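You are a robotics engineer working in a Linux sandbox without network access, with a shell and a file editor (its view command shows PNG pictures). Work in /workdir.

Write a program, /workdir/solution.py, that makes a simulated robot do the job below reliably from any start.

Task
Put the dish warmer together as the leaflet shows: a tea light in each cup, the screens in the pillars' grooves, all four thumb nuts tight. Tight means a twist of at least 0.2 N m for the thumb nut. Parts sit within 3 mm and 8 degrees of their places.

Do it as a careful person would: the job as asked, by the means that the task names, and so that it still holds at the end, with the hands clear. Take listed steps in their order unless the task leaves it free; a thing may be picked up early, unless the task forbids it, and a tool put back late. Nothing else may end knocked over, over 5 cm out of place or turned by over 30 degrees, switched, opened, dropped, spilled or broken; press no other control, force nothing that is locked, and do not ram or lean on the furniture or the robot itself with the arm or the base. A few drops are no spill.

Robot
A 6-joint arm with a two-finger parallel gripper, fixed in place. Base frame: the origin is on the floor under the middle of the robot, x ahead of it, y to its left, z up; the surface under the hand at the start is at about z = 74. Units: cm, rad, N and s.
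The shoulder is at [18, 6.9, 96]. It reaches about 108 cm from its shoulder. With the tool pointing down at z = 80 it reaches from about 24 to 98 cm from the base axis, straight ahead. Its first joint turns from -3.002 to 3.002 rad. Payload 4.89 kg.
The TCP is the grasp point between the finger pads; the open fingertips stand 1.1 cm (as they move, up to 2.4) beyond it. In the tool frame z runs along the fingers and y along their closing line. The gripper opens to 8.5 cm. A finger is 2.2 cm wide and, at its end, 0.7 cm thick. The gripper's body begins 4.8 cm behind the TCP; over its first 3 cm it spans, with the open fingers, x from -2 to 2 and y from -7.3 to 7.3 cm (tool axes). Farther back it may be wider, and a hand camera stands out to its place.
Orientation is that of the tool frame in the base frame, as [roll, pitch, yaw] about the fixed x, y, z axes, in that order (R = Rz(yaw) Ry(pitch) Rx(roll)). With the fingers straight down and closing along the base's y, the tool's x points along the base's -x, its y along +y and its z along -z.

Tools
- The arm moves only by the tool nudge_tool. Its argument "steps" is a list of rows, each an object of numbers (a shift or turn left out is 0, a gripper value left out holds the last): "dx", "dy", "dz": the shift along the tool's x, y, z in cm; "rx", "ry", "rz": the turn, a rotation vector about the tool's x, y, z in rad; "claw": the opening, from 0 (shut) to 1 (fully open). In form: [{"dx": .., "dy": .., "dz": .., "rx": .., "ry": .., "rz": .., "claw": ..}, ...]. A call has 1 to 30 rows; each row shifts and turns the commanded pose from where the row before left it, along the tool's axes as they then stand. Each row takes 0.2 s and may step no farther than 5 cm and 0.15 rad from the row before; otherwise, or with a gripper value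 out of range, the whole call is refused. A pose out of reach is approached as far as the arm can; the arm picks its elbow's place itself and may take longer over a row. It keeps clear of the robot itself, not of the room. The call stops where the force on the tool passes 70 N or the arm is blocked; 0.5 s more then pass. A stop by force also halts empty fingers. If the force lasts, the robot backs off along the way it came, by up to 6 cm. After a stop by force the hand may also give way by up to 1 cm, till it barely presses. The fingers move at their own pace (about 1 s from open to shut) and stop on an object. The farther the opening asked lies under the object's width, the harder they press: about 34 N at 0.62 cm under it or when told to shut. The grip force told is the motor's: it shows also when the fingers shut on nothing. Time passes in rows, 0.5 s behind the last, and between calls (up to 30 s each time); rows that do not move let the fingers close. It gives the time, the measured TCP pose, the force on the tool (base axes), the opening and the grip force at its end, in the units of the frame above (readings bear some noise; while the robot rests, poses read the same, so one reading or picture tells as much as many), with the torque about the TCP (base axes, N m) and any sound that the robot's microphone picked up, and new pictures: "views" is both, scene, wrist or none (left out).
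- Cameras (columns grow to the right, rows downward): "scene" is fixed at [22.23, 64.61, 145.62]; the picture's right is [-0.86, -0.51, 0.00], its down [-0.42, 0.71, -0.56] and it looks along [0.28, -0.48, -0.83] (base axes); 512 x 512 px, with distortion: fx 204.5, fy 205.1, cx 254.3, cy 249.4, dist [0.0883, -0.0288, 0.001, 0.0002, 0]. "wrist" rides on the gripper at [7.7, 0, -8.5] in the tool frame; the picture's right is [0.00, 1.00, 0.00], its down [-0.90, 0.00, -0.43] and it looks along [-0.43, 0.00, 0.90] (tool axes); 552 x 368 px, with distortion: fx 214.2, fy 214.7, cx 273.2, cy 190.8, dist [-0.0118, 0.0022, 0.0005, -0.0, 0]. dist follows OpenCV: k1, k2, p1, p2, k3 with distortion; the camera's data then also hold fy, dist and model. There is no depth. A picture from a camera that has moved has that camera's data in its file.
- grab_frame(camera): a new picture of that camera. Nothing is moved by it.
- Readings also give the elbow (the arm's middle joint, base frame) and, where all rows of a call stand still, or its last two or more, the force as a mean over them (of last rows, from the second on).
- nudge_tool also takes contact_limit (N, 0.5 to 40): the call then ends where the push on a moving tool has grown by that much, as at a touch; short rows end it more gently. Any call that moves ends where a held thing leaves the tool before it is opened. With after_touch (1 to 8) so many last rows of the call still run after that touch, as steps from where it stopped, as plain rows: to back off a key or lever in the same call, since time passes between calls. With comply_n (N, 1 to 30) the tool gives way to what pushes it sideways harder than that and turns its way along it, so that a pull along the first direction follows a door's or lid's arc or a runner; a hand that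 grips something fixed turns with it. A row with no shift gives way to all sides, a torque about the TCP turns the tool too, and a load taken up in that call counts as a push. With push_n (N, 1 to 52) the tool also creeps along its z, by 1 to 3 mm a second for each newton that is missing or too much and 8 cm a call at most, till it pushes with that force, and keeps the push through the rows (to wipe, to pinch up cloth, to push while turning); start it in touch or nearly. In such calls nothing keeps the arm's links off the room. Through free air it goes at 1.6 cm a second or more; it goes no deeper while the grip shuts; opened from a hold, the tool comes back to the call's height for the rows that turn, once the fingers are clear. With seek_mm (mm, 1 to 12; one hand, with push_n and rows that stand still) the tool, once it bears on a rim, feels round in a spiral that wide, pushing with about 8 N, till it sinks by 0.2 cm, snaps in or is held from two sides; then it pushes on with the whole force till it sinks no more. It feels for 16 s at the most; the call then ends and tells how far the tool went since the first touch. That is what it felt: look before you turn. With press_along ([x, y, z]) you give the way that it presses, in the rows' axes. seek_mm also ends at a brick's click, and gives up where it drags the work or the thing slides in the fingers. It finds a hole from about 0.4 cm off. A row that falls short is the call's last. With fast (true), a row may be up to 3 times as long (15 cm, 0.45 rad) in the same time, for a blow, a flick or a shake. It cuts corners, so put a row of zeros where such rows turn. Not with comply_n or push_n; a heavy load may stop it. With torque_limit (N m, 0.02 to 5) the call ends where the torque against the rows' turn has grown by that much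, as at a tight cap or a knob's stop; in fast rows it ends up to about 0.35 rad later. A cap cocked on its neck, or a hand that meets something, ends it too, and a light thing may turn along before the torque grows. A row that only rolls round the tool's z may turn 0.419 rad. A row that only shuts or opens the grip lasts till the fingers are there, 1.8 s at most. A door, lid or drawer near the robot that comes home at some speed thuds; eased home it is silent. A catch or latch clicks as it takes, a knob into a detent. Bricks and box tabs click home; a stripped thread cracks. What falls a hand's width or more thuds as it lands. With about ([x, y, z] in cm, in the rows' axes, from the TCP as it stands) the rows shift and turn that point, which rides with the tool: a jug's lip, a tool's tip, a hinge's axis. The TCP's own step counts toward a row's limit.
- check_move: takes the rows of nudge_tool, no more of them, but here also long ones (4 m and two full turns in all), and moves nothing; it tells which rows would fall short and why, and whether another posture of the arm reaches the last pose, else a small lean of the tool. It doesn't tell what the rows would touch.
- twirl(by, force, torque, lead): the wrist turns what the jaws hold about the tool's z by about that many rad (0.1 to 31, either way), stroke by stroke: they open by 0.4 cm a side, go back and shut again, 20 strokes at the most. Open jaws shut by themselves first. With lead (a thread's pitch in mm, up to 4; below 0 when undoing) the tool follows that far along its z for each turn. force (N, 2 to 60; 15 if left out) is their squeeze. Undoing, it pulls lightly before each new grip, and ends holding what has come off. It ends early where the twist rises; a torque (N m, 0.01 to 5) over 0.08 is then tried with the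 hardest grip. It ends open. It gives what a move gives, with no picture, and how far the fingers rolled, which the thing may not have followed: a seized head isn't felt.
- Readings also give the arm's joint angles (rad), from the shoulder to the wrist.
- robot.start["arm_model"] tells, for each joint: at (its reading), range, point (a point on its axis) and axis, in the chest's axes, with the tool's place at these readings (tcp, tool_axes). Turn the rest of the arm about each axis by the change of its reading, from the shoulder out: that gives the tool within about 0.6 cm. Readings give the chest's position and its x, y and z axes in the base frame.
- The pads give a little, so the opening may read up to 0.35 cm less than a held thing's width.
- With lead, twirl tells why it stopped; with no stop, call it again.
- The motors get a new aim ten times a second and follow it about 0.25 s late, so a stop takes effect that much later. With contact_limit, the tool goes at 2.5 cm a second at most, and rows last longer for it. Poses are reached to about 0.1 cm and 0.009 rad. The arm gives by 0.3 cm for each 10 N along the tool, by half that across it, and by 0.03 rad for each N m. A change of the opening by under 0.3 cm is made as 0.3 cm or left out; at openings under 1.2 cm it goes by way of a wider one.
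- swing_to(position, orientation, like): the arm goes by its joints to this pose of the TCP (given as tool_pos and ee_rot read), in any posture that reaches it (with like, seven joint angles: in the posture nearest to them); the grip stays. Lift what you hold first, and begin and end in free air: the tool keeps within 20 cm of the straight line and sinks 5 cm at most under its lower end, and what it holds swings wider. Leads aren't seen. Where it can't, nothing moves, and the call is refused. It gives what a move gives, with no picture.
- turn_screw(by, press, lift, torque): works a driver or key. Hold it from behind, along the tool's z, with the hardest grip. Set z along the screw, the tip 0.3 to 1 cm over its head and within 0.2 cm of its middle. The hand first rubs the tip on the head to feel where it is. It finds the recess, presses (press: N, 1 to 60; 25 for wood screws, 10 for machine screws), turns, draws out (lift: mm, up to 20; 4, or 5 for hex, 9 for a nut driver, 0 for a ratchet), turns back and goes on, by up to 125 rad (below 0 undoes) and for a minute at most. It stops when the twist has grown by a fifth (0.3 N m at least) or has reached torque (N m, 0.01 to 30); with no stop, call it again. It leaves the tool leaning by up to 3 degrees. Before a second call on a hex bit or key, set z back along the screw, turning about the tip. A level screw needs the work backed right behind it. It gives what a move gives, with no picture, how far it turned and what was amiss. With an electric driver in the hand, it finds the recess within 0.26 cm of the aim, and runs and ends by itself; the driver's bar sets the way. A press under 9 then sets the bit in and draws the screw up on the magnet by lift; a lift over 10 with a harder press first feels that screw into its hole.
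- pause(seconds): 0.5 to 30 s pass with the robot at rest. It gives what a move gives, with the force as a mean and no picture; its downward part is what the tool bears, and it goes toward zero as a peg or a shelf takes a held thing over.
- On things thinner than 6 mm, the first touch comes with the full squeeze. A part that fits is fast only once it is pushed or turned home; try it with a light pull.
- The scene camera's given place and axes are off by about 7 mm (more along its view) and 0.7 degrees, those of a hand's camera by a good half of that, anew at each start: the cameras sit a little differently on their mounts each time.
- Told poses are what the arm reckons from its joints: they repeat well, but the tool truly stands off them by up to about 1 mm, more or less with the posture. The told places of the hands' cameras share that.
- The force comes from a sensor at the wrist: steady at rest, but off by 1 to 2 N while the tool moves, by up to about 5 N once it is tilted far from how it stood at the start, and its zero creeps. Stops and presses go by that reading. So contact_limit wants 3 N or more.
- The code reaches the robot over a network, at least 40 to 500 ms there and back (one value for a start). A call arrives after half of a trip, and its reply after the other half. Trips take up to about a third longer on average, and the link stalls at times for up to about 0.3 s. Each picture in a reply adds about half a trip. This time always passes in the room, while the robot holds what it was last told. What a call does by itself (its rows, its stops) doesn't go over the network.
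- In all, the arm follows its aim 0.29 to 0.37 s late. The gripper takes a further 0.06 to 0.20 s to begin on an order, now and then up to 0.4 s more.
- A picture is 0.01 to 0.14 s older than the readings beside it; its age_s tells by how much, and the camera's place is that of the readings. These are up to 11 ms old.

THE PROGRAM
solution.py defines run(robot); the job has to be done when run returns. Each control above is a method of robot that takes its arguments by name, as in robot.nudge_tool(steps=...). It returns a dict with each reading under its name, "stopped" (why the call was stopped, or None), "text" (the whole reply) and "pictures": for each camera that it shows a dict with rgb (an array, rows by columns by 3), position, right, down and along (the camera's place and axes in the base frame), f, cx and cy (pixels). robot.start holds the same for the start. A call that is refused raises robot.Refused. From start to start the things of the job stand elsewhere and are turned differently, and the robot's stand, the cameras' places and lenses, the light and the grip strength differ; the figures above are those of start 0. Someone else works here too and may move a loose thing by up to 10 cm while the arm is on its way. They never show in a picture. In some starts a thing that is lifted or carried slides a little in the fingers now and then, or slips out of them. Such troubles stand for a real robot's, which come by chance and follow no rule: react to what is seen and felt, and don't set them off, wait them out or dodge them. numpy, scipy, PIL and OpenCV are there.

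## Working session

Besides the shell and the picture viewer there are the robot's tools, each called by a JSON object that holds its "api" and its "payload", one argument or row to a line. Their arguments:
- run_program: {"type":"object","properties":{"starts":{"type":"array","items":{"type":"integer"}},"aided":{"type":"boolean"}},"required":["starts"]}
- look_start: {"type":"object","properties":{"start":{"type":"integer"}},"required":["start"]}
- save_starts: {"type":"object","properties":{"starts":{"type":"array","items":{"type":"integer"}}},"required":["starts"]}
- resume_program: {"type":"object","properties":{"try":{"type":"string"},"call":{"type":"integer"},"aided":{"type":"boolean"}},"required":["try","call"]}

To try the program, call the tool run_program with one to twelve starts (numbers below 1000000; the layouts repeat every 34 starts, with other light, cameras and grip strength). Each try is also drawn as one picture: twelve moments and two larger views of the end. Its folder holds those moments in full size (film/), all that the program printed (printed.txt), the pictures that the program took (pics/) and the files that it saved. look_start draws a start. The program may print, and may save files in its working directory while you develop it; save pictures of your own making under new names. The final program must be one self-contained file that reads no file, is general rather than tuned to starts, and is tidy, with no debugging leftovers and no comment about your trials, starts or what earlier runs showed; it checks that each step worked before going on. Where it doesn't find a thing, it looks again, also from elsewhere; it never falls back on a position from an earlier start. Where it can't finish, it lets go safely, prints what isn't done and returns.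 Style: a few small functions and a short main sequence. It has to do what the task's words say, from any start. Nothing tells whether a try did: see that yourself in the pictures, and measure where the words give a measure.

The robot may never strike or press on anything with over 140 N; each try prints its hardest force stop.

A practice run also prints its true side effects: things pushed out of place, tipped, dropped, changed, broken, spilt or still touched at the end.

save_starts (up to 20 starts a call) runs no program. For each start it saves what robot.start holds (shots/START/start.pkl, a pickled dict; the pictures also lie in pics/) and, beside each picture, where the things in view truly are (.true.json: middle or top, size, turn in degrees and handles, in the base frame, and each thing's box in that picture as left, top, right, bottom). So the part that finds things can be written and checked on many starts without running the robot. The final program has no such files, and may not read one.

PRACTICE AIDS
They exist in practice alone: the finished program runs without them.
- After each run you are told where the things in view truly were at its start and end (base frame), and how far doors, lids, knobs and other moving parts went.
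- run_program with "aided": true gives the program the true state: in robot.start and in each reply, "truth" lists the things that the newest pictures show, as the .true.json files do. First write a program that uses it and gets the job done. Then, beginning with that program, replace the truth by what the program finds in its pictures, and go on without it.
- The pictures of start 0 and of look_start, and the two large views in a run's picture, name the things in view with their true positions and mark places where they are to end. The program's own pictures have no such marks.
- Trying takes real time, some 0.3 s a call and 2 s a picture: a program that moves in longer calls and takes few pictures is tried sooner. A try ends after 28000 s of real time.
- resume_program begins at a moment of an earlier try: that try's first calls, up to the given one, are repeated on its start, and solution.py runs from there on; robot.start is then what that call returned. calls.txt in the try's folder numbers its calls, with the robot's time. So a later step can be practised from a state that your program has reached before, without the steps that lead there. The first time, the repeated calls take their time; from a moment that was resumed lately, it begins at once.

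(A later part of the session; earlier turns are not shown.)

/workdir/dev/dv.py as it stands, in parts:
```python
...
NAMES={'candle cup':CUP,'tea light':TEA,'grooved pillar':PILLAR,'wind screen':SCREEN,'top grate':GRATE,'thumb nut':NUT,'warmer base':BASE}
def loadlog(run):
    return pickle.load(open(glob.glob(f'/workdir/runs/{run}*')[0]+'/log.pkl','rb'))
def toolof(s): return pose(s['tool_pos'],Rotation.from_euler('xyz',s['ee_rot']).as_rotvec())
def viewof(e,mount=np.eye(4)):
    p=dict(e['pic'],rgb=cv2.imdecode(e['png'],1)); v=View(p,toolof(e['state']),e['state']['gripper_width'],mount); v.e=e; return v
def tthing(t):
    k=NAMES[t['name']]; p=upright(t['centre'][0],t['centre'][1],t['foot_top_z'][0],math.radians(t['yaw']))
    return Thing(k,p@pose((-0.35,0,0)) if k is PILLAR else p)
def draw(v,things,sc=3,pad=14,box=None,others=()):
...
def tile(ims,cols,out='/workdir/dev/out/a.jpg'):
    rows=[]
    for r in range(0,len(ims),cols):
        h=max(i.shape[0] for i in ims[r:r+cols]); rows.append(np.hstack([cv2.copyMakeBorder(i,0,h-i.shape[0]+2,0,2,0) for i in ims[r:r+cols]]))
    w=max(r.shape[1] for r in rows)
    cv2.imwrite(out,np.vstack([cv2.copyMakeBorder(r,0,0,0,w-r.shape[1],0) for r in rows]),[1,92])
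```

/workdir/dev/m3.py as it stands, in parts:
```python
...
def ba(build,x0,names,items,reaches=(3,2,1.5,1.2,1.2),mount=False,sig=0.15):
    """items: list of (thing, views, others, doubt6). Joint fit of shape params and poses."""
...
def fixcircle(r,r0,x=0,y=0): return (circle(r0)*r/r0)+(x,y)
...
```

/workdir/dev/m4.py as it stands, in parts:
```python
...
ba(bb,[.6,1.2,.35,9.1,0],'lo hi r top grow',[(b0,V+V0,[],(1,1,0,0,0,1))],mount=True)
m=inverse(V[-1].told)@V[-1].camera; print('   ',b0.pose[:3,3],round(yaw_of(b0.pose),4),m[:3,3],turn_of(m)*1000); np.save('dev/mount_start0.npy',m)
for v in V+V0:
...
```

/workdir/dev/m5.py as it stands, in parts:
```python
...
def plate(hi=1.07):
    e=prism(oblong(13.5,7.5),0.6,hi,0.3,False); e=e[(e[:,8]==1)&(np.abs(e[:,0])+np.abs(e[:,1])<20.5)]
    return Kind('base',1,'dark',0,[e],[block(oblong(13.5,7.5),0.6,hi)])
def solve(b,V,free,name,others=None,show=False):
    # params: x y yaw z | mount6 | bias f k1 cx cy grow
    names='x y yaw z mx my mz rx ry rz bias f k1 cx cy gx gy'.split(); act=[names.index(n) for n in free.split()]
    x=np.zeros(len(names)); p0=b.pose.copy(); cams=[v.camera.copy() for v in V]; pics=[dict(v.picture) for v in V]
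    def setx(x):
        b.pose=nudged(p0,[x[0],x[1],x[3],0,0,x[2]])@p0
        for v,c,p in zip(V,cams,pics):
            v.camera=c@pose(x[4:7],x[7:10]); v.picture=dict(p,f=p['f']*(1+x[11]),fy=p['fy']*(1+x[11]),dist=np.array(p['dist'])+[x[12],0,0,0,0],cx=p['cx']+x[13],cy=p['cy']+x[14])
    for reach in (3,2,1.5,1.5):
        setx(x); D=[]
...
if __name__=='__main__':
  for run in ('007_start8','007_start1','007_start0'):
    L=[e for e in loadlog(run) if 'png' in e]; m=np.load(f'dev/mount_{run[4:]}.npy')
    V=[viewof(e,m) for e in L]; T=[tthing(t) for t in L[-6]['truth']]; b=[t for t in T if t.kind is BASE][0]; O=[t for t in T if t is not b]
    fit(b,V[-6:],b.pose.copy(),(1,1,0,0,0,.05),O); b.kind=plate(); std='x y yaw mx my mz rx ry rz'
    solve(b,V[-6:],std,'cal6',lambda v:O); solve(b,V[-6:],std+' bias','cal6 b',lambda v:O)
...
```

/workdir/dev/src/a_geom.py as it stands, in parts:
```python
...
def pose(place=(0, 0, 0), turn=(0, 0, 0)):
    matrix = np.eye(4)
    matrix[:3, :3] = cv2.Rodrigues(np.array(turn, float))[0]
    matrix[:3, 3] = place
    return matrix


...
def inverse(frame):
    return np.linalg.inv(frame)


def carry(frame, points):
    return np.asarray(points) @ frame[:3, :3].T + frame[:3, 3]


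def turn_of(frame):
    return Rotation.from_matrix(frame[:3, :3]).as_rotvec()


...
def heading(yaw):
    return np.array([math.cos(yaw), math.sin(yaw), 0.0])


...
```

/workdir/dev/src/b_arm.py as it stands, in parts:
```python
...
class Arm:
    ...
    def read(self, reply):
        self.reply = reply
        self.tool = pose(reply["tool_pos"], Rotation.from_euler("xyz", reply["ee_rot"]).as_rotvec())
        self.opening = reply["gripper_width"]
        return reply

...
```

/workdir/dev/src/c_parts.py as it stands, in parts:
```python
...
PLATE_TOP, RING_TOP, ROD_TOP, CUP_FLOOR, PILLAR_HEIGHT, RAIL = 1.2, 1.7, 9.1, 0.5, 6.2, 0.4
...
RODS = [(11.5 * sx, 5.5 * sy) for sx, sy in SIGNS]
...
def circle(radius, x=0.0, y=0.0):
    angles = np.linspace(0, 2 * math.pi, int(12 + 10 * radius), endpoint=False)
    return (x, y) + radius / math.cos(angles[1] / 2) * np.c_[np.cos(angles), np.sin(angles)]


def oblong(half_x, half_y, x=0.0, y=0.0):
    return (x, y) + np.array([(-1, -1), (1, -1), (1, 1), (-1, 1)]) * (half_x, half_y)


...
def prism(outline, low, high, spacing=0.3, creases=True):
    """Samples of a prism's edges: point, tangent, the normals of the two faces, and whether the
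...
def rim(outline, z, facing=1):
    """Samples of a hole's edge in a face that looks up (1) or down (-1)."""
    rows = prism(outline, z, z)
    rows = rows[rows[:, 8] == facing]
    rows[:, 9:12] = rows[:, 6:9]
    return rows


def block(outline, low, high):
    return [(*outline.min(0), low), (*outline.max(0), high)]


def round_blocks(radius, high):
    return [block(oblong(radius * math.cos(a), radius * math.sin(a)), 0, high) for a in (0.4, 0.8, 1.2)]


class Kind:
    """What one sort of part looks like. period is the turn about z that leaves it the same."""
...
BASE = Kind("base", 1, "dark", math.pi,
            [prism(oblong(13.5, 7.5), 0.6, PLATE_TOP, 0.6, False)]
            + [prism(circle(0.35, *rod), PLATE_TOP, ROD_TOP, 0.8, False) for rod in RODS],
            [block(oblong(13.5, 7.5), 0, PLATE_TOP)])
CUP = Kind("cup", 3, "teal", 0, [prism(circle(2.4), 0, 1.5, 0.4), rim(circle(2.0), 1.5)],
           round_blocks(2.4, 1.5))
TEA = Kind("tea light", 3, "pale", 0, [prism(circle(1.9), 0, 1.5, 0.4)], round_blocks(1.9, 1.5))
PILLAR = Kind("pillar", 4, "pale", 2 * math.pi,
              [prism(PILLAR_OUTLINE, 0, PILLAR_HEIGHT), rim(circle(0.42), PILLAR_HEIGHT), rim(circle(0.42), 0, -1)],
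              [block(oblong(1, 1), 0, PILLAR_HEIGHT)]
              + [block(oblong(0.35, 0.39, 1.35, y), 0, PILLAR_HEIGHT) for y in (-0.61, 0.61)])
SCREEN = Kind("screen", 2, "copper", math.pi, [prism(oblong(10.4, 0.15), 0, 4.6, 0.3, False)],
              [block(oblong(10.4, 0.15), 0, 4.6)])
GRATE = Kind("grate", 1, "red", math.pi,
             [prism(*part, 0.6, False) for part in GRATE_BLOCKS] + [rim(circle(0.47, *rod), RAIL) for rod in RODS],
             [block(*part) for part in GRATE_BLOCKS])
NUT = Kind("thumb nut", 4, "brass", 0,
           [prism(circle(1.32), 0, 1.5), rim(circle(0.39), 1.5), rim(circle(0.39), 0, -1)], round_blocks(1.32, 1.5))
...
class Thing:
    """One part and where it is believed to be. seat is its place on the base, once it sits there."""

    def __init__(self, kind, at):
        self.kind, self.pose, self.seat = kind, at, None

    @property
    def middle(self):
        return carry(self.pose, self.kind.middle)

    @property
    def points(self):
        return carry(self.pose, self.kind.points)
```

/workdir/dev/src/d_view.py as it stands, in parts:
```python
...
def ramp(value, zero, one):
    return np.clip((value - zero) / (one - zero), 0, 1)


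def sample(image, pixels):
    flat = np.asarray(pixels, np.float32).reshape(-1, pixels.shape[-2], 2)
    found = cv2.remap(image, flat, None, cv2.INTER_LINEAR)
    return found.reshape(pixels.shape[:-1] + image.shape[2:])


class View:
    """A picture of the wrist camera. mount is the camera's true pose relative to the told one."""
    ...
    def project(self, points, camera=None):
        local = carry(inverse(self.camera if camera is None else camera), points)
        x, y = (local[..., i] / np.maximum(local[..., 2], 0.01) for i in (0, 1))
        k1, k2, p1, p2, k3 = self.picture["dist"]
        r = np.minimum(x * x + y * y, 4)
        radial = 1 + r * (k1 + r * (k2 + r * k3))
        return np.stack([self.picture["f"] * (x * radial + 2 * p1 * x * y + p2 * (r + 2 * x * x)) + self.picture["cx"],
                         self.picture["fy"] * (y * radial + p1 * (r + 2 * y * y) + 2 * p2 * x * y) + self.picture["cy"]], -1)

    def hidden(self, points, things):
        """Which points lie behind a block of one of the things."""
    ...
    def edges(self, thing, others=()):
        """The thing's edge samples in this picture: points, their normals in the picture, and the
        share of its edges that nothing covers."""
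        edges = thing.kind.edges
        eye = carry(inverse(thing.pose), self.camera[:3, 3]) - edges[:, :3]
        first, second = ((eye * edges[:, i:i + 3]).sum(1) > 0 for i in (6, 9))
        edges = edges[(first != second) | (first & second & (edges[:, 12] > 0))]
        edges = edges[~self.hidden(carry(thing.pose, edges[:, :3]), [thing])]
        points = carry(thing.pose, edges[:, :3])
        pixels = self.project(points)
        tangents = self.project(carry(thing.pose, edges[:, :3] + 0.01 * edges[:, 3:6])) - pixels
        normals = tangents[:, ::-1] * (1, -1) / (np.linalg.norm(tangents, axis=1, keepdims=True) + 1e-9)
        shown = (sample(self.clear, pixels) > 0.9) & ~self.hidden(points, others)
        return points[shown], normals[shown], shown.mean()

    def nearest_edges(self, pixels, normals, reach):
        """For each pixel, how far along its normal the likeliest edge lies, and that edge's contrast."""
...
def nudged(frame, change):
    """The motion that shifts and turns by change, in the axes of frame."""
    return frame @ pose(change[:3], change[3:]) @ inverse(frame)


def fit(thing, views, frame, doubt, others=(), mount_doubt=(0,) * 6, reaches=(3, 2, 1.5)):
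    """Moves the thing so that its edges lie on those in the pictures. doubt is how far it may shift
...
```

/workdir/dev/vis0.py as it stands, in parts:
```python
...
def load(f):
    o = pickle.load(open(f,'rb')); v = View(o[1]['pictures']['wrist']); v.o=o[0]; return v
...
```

View /workdir/dev/out/a.jpg

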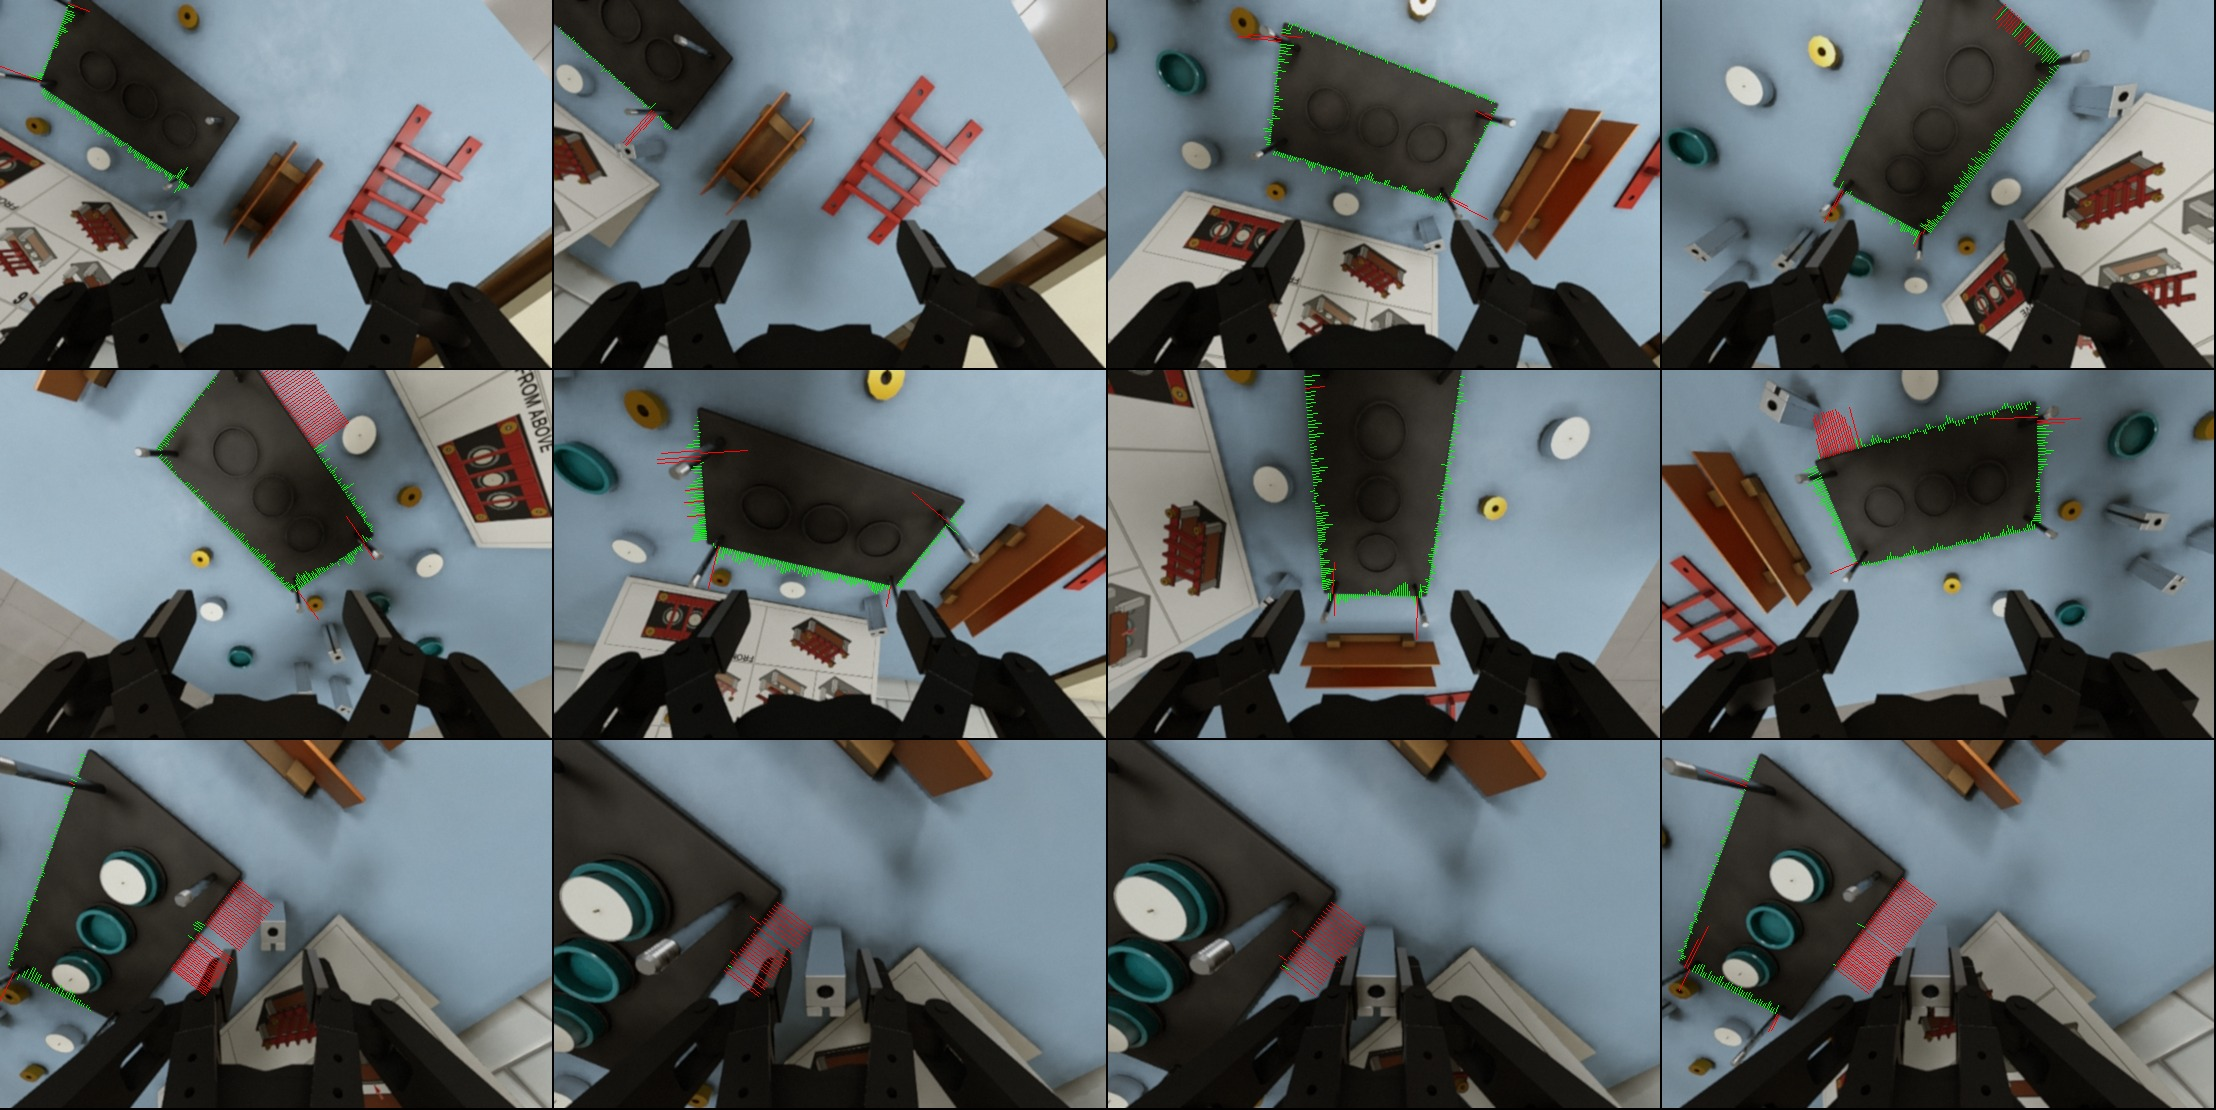

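```bash
cd /workdir; cat > dev/m6.py <<'EOF'
__name__='x'
exec(open('/workdir/dev/m5.py').read())
L=[e for e in loadlog('007_start0') if 'png' in e]; m=np.load('dev/mount_start0.npy')
V=[viewof(e,m) for e in L]; T=[tthing(t) for t in L[-6]['truth']]; b=[t for t in T if t.kind is BASE][0]
fit(b,V[-6:],b.pose.copy(),(1,1,0,0,0,.05)); 
W=[viewof(e,m) for e in loadlog('008') if 'png' in e and e['n'] in (12,38,84,90)]
ims=[]
for v in V[-6:]+W:
    for (a,c) in (((-11,7.5),(11,7.5)),((11,-7.5),(-11,-7.5)),((13.5,6),(13.5,-6)),((-13.5,-6),(-13.5,6))):
        P=carry(b.pose,np.linspace((*a,1.07),(*c,1.07),100)); px=v.project(P); t=np.gradient(px,axis=0); n=t[:,::-1]*(1,-1)/np.linalg.norm(t,axis=1)[:,None]
        s=np.arange(-6,6.01,.1); im=sample(v.picture['rgb'].astype(np.float32),px[None]+s[:,None,None]*n[None]); im=np.uint8(255*(im/255)**.6)[:,:,::-1].copy(); im[60,::4]=(0,255,0)
        w=heading(math.atan2(c[1]-a[1],c[0]-a[0])+math.pi/2); e=carry(inverse(b.pose),v.camera[:3,3])-(*a,1.07)
        cv2.putText(im,'%.2f'%(-(e@w)/e[2]),(2,14),0,.45,(0,0,255),1); ims.append(im)
tile(ims,12)
for run in ('007_start8','007_start1','007_start0'):
    L=[e for e in loadlog(run) if 'png' in e]; m=np.load(f'dev/mount_{run[4:]}.npy')
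    V=[viewof(e,m) for e in L]; T=[tthing(t) for t in L[-6]['truth']]; b=[t for t in T if t.kind is BASE][0]; O=[t for t in T if t is not b]
    fit(b,V[-6:],b.pose.copy(),(1,1,0,0,0,.05),O); b.kind=plate(); E=b.kind.edges; E[:,11]=0.2; std='x y yaw mx my mz rx ry rz'
    solve(b,V,std,'as told',lambda v:O); solve(b,V,std+' cx cy','c',lambda v:O)
    for v in V: v.picture['cx']-=.5; v.picture['cy']-=.5
    solve(b,V,std,'half   ',lambda v:O);solve(b,V,std+' f k1 cx cy','all   ',lambda v:O); solve(b,V[-6:],std,'cal6   ',lambda v:O)
EOF
python dev/m6.py
```

```text
as told rms 0.155 inl 0.8 [ 59.358 -19.537  74.   ] 2.761 [-0.139  0.053 -0.088] [ 0.259  0.818 -2.037] [0. 0. 0. 0. 0. 0. 0.]
c rms 0.142 inl 0.82 [ 59.36  -19.538  74.   ] 2.7613 [-0.197  0.016 -0.068] [ 1.525  0.407 -1.886] [ 0.     0.     0.    -0.54  -0.556  0.     0.   ]
half    rms 0.142 inl 0.82 [ 59.36  -19.538  74.   ] 2.7613 [-0.193  0.02  -0.07 ] [ 1.396  0.43  -1.891] [0. 0. 0. 0. 0. 0. 0.]
all    rms 0.136 inl 0.83 [ 59.361 -19.538  74.   ] 2.7616 [-0.2    0.008 -0.146] [ 1.305  0.557 -2.042] [ 0.     0.002  0.    -0.038 -0.075  0.     0.   ]
cal6    rms 0.131 inl 0.84 [ 59.364 -19.538  74.   ] 2.7535 [-0.117  0.057 -0.075] [ 2.731 -4.009  4.725] [0. 0. 0. 0. 0. 0. 0.]
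as told rms 0.143 inl 0.83 [ 65.254 -27.027  74.   ] -2.346 [0.407 0.311 0.952] [-3.15   4.846  1.852] [0. 0. 0. 0. 0. 0. 0.]
c rms 0.132 inl 0.85 [ 65.255 -27.026  74.   ] -2.3454 [0.349 0.299 0.958] [-3.052  4.196  1.658] [ 0.     0.     0.    -0.643 -0.115  0.     0.   ]
half    rms 0.135 inl 0.84 [ 65.256 -27.025  74.   ] -2.3456 [0.358 0.278 0.971] [-2.026  4.49   1.739] [0. 0. 0. 0. 0. 0. 0.]
all    rms 0.121 inl 0.87 [ 65.255 -27.022  74.   ] -2.3453 [0.364 0.293 0.844] [-3.779  4.446  1.552] [0.    0.003 0.    0.012 0.5   0.    0.   ]
cal6    rms 0.127 inl 0.86 [ 65.257 -27.023  74.   ] -2.3392 [0.286 0.262 0.941] [-2.498  8.736 -3.33 ] [0. 0. 0. 0. 0. 0. 0.]
as told rms 0.162 inl 0.77 [62.828 16.038 74.   ] -1.6085 [ 0.18   0.617 -0.336] [ 5.352  1.613 -0.198] [0. 0. 0. 0. 0. 0. 0.]
c rms 0.161 inl 0.78 [62.829 16.04  74.   ] -1.6085 [ 0.172  0.583 -0.323] [ 6.332  1.733 -0.23 ] [ 0.     0.     0.    -0.045 -0.451  0.     0.   ]
half    rms 0.161 inl 0.77 [62.83  16.042 74.   ] -1.6082 [ 0.136  0.583 -0.326] [ 6.523  1.013 -0.274] [0. 0. 0. 0. 0. 0. 0.]
all    rms 0.154 inl 0.8 [62.831 16.038 74.   ] -1.6091 [ 0.187  0.606 -0.238] [ 6.468 -0.457  0.253] [ 0.    -0.002 -0.002  0.08   0.19   0.     0.   ]
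cal6    rms 0.162 inl 0.79 [62.822 16.039 74.   ] -1.5987 [ 0.198  0.553 -0.323] [ 5.48   2.089 -9.852] [0. 0. 0. 0. 0. 0. 0.]
```

View /workdir/dev/out/a.jpg

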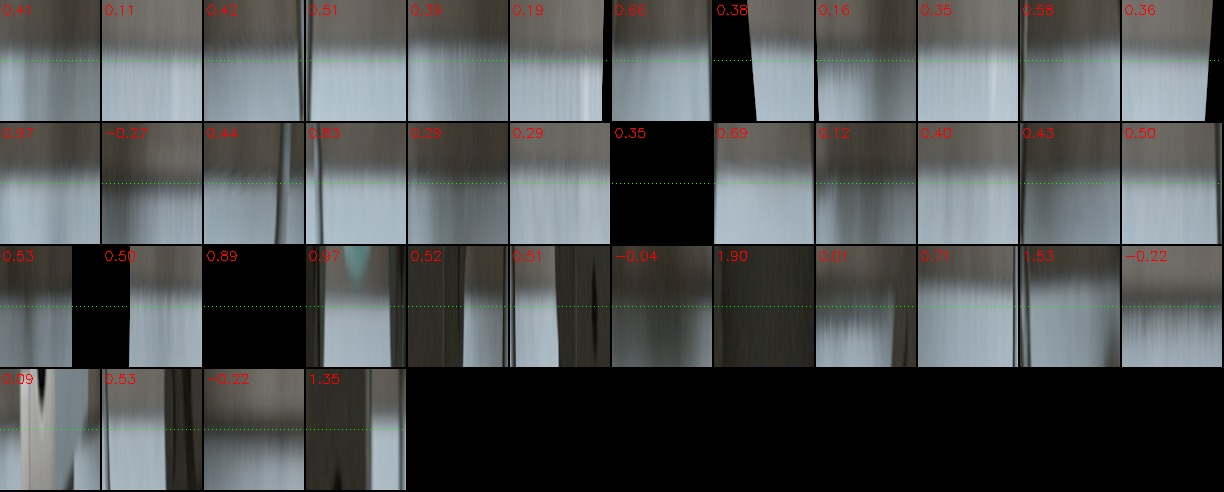

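```bash
cd /workdir; python - <<'EOF'
s=open('dev/src/d_view.py').read()
s=s.replace("""        return np.stack([self.picture["f"] * (x * radial + 2 * p1 * x * y + p2 * (r + 2 * x * x)) + self.picture["cx"],
                         self.picture["fy"] * (y * radial + p1 * (r + 2 * y * y) + 2 * p2 * x * y) + self.picture["cy"]], -1)
""","""        bent = np.stack([x * radial + 2 * p1 * x * y + p2 * (r + 2 * x * x),
                         y * radial + 2 * p2 * x * y + p1 * (r + 2 * y * y)], -1)
        return bent * (self.picture["f"], self.picture["fy"]) + (self.picture["cx"] - 0.5, self.picture["cy"] - 0.5)
""")
open('dev/src/d_view.py','w').write(s)
s=open('dev/src/c_parts.py').read()
s=s.replace('''def block(outline''','''def plate_edges():
    """The plate's bevelled top edge, trusted only from well inside, where it hides its own shadow."""
    rows = prism(oblong(13.5, 7.5), 0, PLATE_TOP - 0.13, 0.4, False)
    rows[:, 11] = 0.24
    return rows[rows[:, 8] == 1]


def block(outline''')
s=s.replace('''[prism(oblong(13.5, 7.5), 0.6, PLATE_TOP, 0.6, False)]
            + [prism(circle(0.35''','''[plate_edges()] + [prism(circle(0.35''').replace("[block(oblong(13.5, 7.5), 0, PLATE_TOP)]","[block(oblong(13.3, 7.3), 0, 1.0)]")
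open('dev/src/c_parts.py','w').write(s)
EOF
cat > dev/m7.py <<'EOF'
__name__='x'
exec(open('/workdir/dev/m3.py').read())
m=pose([0.136,0.583,-0.326],np.array([6.5,1.0,-0.27])/1000); np.save('dev/mount_start0.npy',m)
L8={e['n']:e for e in loadlog('008') if 'png' in e}; L10={e['n']:e for e in loadlog('010') if 'png' in e}
L7=[e for e in loadlog('007_start0') if 'png' in e]
def old(n):
    o=pickle.load(open(f'runs/004_start0/{n}.pkl','rb')); return View(o[1]['pictures']['wrist'],toolof(o[0]),o[0]['gripper_width'],m)
def item(L,ns,kind,near=None,extra=()):
    V=[viewof(L[n],m) for n in ns]+[old(n) for n in extra]; p=V[0].tool[:3,3] if near is None else near
    t=min([tthing(t) for t in L[ns[0]]['truth'] if NAMES[t['name']] is kind],key=lambda t:math.dist(t.pose[:2,3],p[:2]))
    fit(t,V,t.pose.copy(),(.3,.3,0,0,0,.03)); return (t,V,(),(1,1,0,0,0,kind.period>0))
ims=[]
def show(its,sc=5,k=1):
    for t,V,_,_ in its[:k]: ims.extend(draw(v,[t],sc) for v in V[:2])
its=[item(L8,ns,CUP) for ns in ((6,7),(19,20),(32,33))]
ba(lambda x:Kind('c',1,'',0,[prism(fixcircle(x[0],2.4),0,x[2],.401),rim(fixcircle(x[1],2),x[2])],round_blocks(2.3,1.4)),[2.4,2,1.5],'r ri h',its); show(its)
its=[item(L8,ns,TEA) for ns in ((45,46),(71,72))]
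ba(lambda x:Kind('c',1,'',0,[prism(fixcircle(x[0],1.9),0,x[1],.401)],round_blocks(1.8,1.4)),[1.9,1.5],'r h',its); show(its)
its=[item(L8,(1,12,13,15,51,52),NUT,(48.8,16.8)),item(L8,(90,91,93,103,104),NUT,(75.8,3.6))]
ba(lambda x:Kind('c',1,'',0,[prism(fixcircle(x[0],1.32),0,x[1],.301),rim(fixcircle(x[2],.39),x[1])],round_blocks(1.2,1.4)),[1.32,1.5,.39],'r h hole',its)
def bp(x):
    w,bk,fr,g,fl,r,h=x
    return Kind('p',1,'',0,[prism(np.array([(-bk,-w),(fr,-w),(fr,-g),(fl,-g),(fl,g),(fr,g),(fr,w),(-bk,w)]),0,h,.2513),rim(fixcircle(r,.42),h)],PILLAR.blocks)
its=[item(L8,ns,PILLAR) for ns in ((84,85),(97,98),(110,111),(123,124))]
ba(bp,[1,1,1.7,.22,1,.42,6.2],'w back front g floor r h',its); show(its,7,2)
its=[item(L8,(136,137,2),SCREEN),item(L8,(149,150,2),SCREEN)]
ba(lambda x:Kind('s',1,'',0,[prism(oblong(x[0],x[1]),0,x[2],.3013,False)],SCREEN.blocks),[10.4,.15,4.6],'l t h',its)
def bg(x):
    L,ro,ri,rh,b1,b2,bw,bl,bh,r=x
    P=[(oblong(L,(ro-ri)/2,y=s*(ro+ri)/2),0,rh) for s in(1,-1)]+[(oblong(bw,bl,x=c),.4,bh) for c in(-b2,-b1,b1,b2)]
    return Kind('g',1,'',0,[prism(*p,.4013,False) for p in P]+[rim(fixcircle(r,.47,*rod),rh) for rod in RODS],[block(*p) for p in P])
its=[item(L8,(162,163,2,136,139),GRATE,extra=('g0','g1','b2'))]
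ba(bg,[13.5,6.9,4.1,.4,2.3,6.9,.45,6.9,2.3,.47],'L ro ri rh b1 b2 bw bl bh r',its,(5,4,3,2,1.5,1.2),sig=.3)
tile(ims,4); t,V,_,_=its[0]; tile([draw(v,[t],2) for v in V[:2]],2,'dev/out/b.jpg')
EOF
python dev/m7.py
```

```text
r=2.345(0.006) ri=2.010(0.005) h=1.713(0.024) rms 0.26 inl 0.43
r=1.896(0.007) h=1.649(0.029) rms 0.29 inl 0.42
r=1.319(0.003) h=1.675(0.013) hole=0.428(0.003) rms 0.23 inl 0.55
w=0.985(0.003) back=1.002(0.007) front=1.673(0.009) g=0.239(0.005) floor=0.992(0.013) r=0.445(0.004) h=6.251(0.015) rms 0.24 inl 0.53
l=10.437(0.048) t=0.132(0.002) h=4.354(0.067) rms 0.28 inl 0.42
L=13.511(0.005) ro=6.917(0.004) ri=4.134(0.003) rh=0.546(0.005) b1=2.279(0.003) b2=6.823(0.004) bw=0.423(0.003) bl=6.912(0.007) bh=2.333(0.009) r=0.477(0.004) rms 0.27 inl 0.46
```

View /workdir/dev/out/a.jpg

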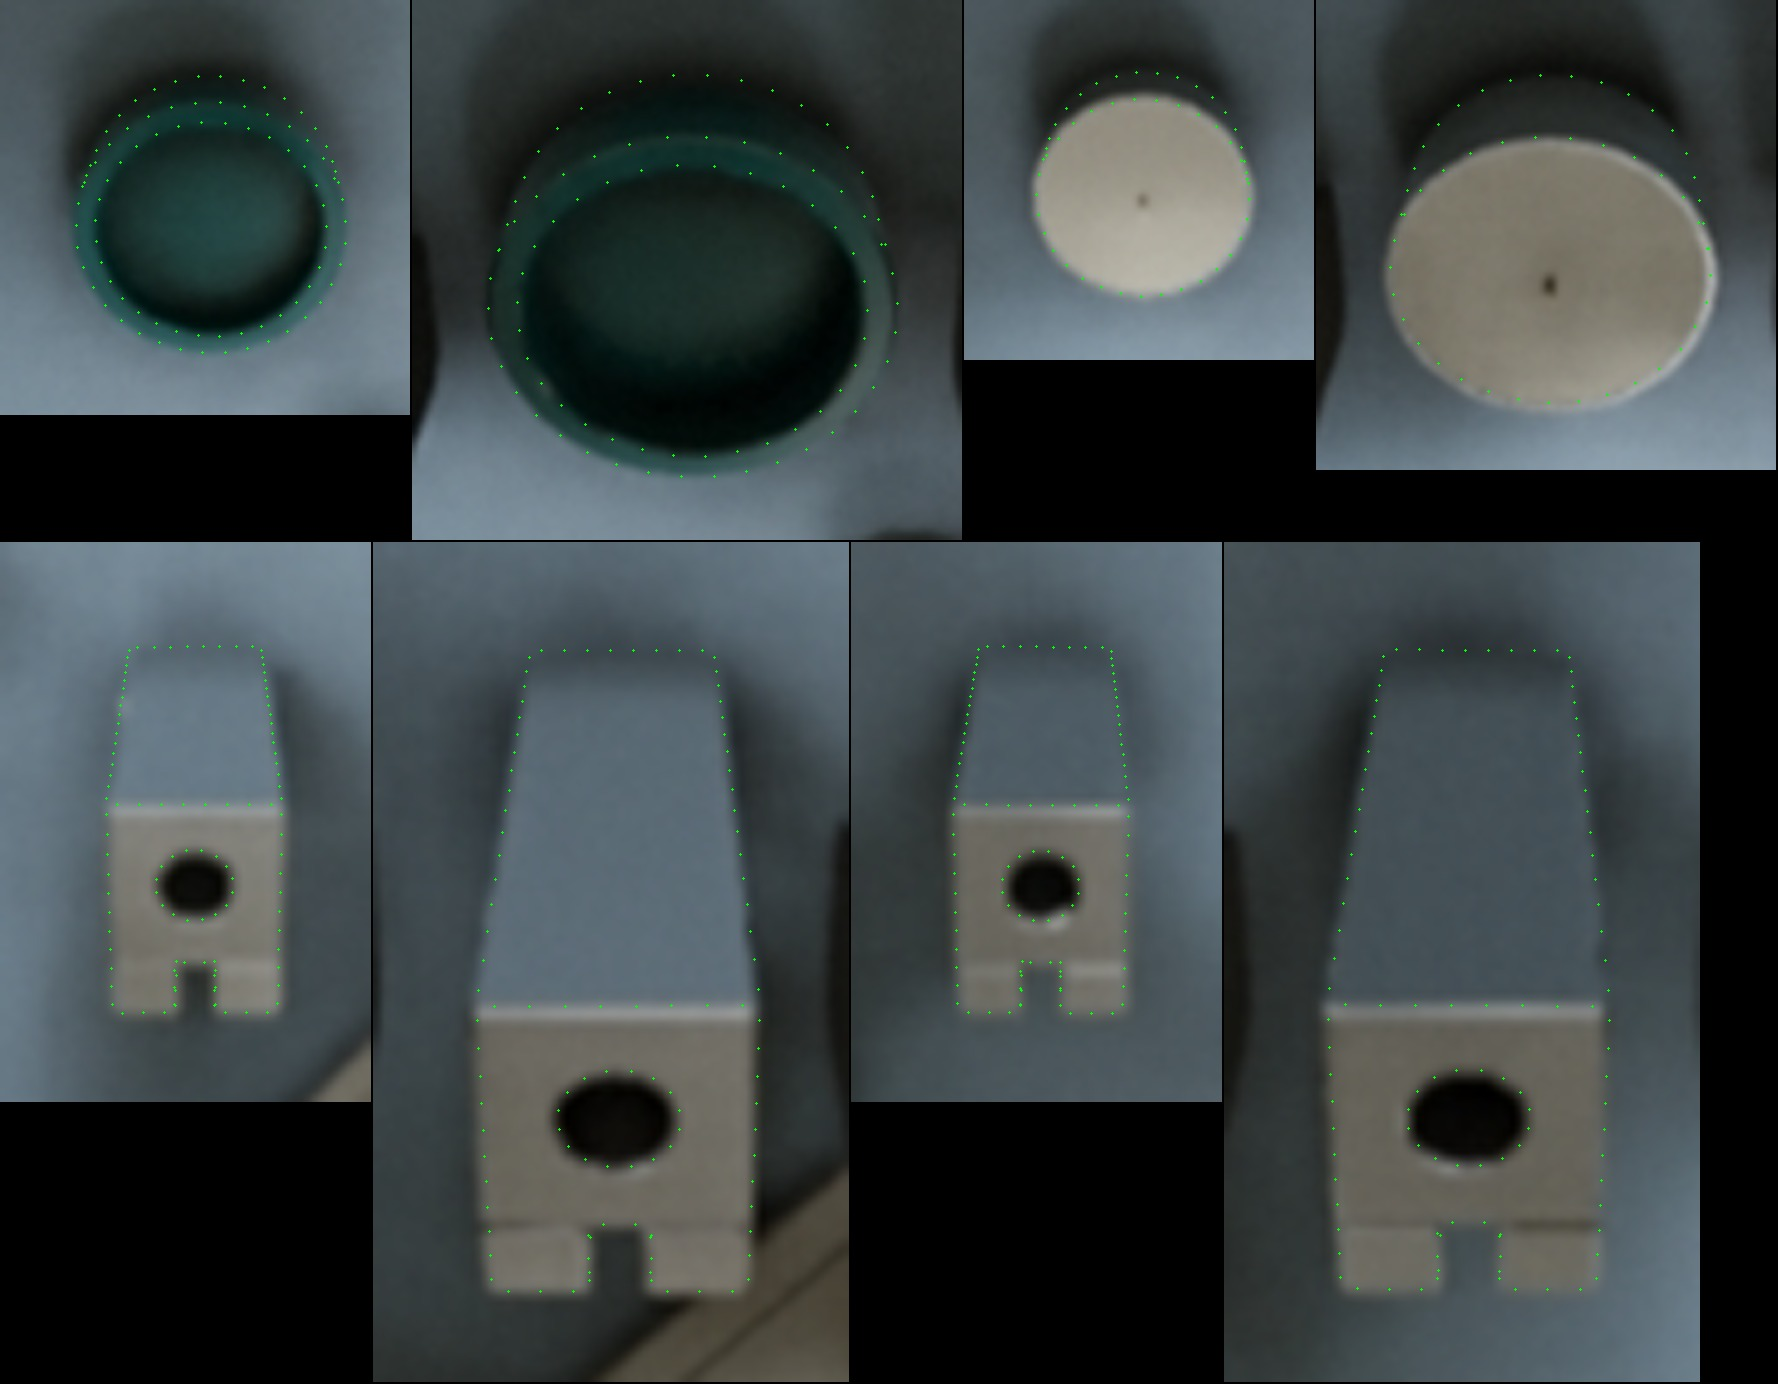

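View /workdir/dev/out/b.jpg

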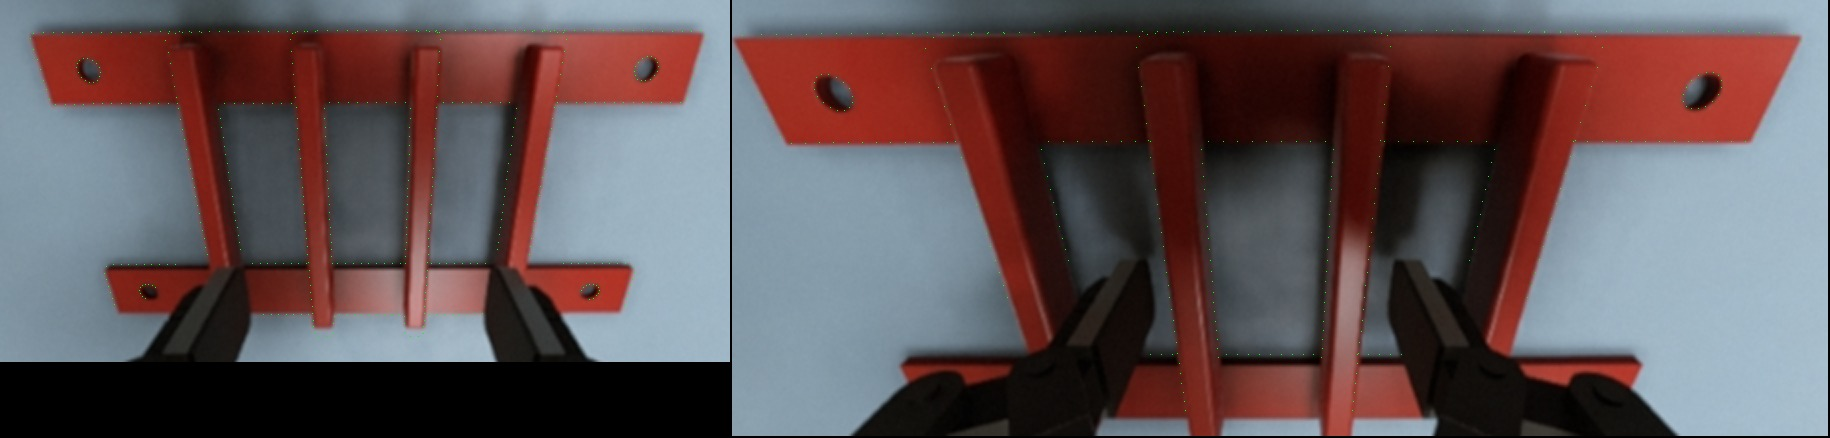

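```bash
cd /workdir; python - <<'EOF'
s=open('dev/src/d_view.py').read()
s=s.replace("""        edges = edges[~self.hidden(carry(thing.pose, edges[:, :3]), [thing])]
""","""        points = carry(thing.pose, edges[:, :3])
        edges = edges[(points[:, 2] > thing.floor + 0.15) & ~self.hidden(points, [thing])]
""")
open('dev/src/d_view.py','w').write(s)
s=open('dev/src/c_parts.py').read()
s=s.replace('''    @property
    def points(self):''','''    @property
    def floor(self):
        """The height under which its edges are lost in the shadow at its foot."""
        return -math.inf if self.held else self.points[:, 2].min()

    @property
    def points(self):''').replace("self.kind, self.pose, self.seat = kind, at, None","self.kind, self.pose, self.seat, self.held = kind, at, None, False")
open('dev/src/c_parts.py','w').write(s)
s=open('dev/m7.py').read()
s=s.replace("its=[item(L8,ns,CUP)","ALL=[]\nits=[item(L8,ns,CUP)").replace("; show(its)","; ALL+=its").replace("; show(its,7,2)","; ALL+=its").replace("'r h hole',its)","'r h hole',its); ALL+=its").replace("tile(ims,4);","")
s=s.replace("[13.5,6.9,4.1,.4,2.3,6.9,.45,6.9,2.3,.47]","[13.5,6.9,4.1,.45,2.27,6.8,.45,6.5,2.3,.47]")
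s+='''
G=its
V=[viewof(e,m) for e in L7]; b=[tthing(t) for t in L7[-6]['truth'] if 'base' in t['name']][0]; fit(b,V[-6:],b.pose.copy(),(1,1,0,0,0,.05))
for t,Vs,_,_ in ALL:
    t.kind={2.4:CUP,1.9:TEA,1.3:NUT}.get(round(t.kind.size[1]/2+.02,1),PILLAR) if t.kind.name!='p' else PILLAR
for name,items in (('small',ALL),('all',ALL+[(b,V,(),0)])):
  mm=m.copy()
  for it in range(3):
    H=np.zeros((6,6));g=np.zeros(6)
    for t,Vs,_,_ in items:
        for v in Vs: v.camera=v.told@mm
        fit(t,Vs,t.pose.copy(),(.3,.3,0,0,0,.03))
        Js=[];os=[];ws=[]
        for v in Vs:
            p,n,_=v.edges(t)
            if not len(p): continue
            px=v.project(p); o,c=v.nearest_edges(px,n,1.5)
            J=[((v.project(p,v.camera@pose(e[:3],e[3:]))-px)*n).sum(1)/1e-5 for e in np.eye(6)*1e-5]+[((v.project(carry(nudged(t.pose,e),p))-px)*n).sum(1)/1e-5 for e in np.eye(6)[[0,1,5]]*1e-5]
            Js.append(np.array(J).T);os.append(o);ws.append(ramp(c,.03,.2)/(1+(o/.7)**2)**2)
        J=np.vstack(Js);o=np.concatenate(os);w=np.concatenate(ws); A=J.T*w@J+1e-3*np.eye(9); r=J.T*w@o; S=A[:6,6:]@np.linalg.inv(A[6:,6:])
        H+=A[:6,:6]-S@A[6:,:6]; g+=r[:6]-S@r[6:]
    d=np.linalg.solve(H+np.diag([1]*3+[1e4]*3),g); mm=mm@pose(d[:3],d[3:]); print(name,mm[:3,3],turn_of(mm)*1000)
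'''
open('dev/m8.py','w').write(s)
EOF
python dev/m8.py
```

```text
  File "/workdir/dev/m8.py", line 35
    t,V,_,_=its[0]; tile([draw(v,[t],2) for v in V[:2]],2,'dev/out/b.jpg')
IndentationError: unexpected indent
```

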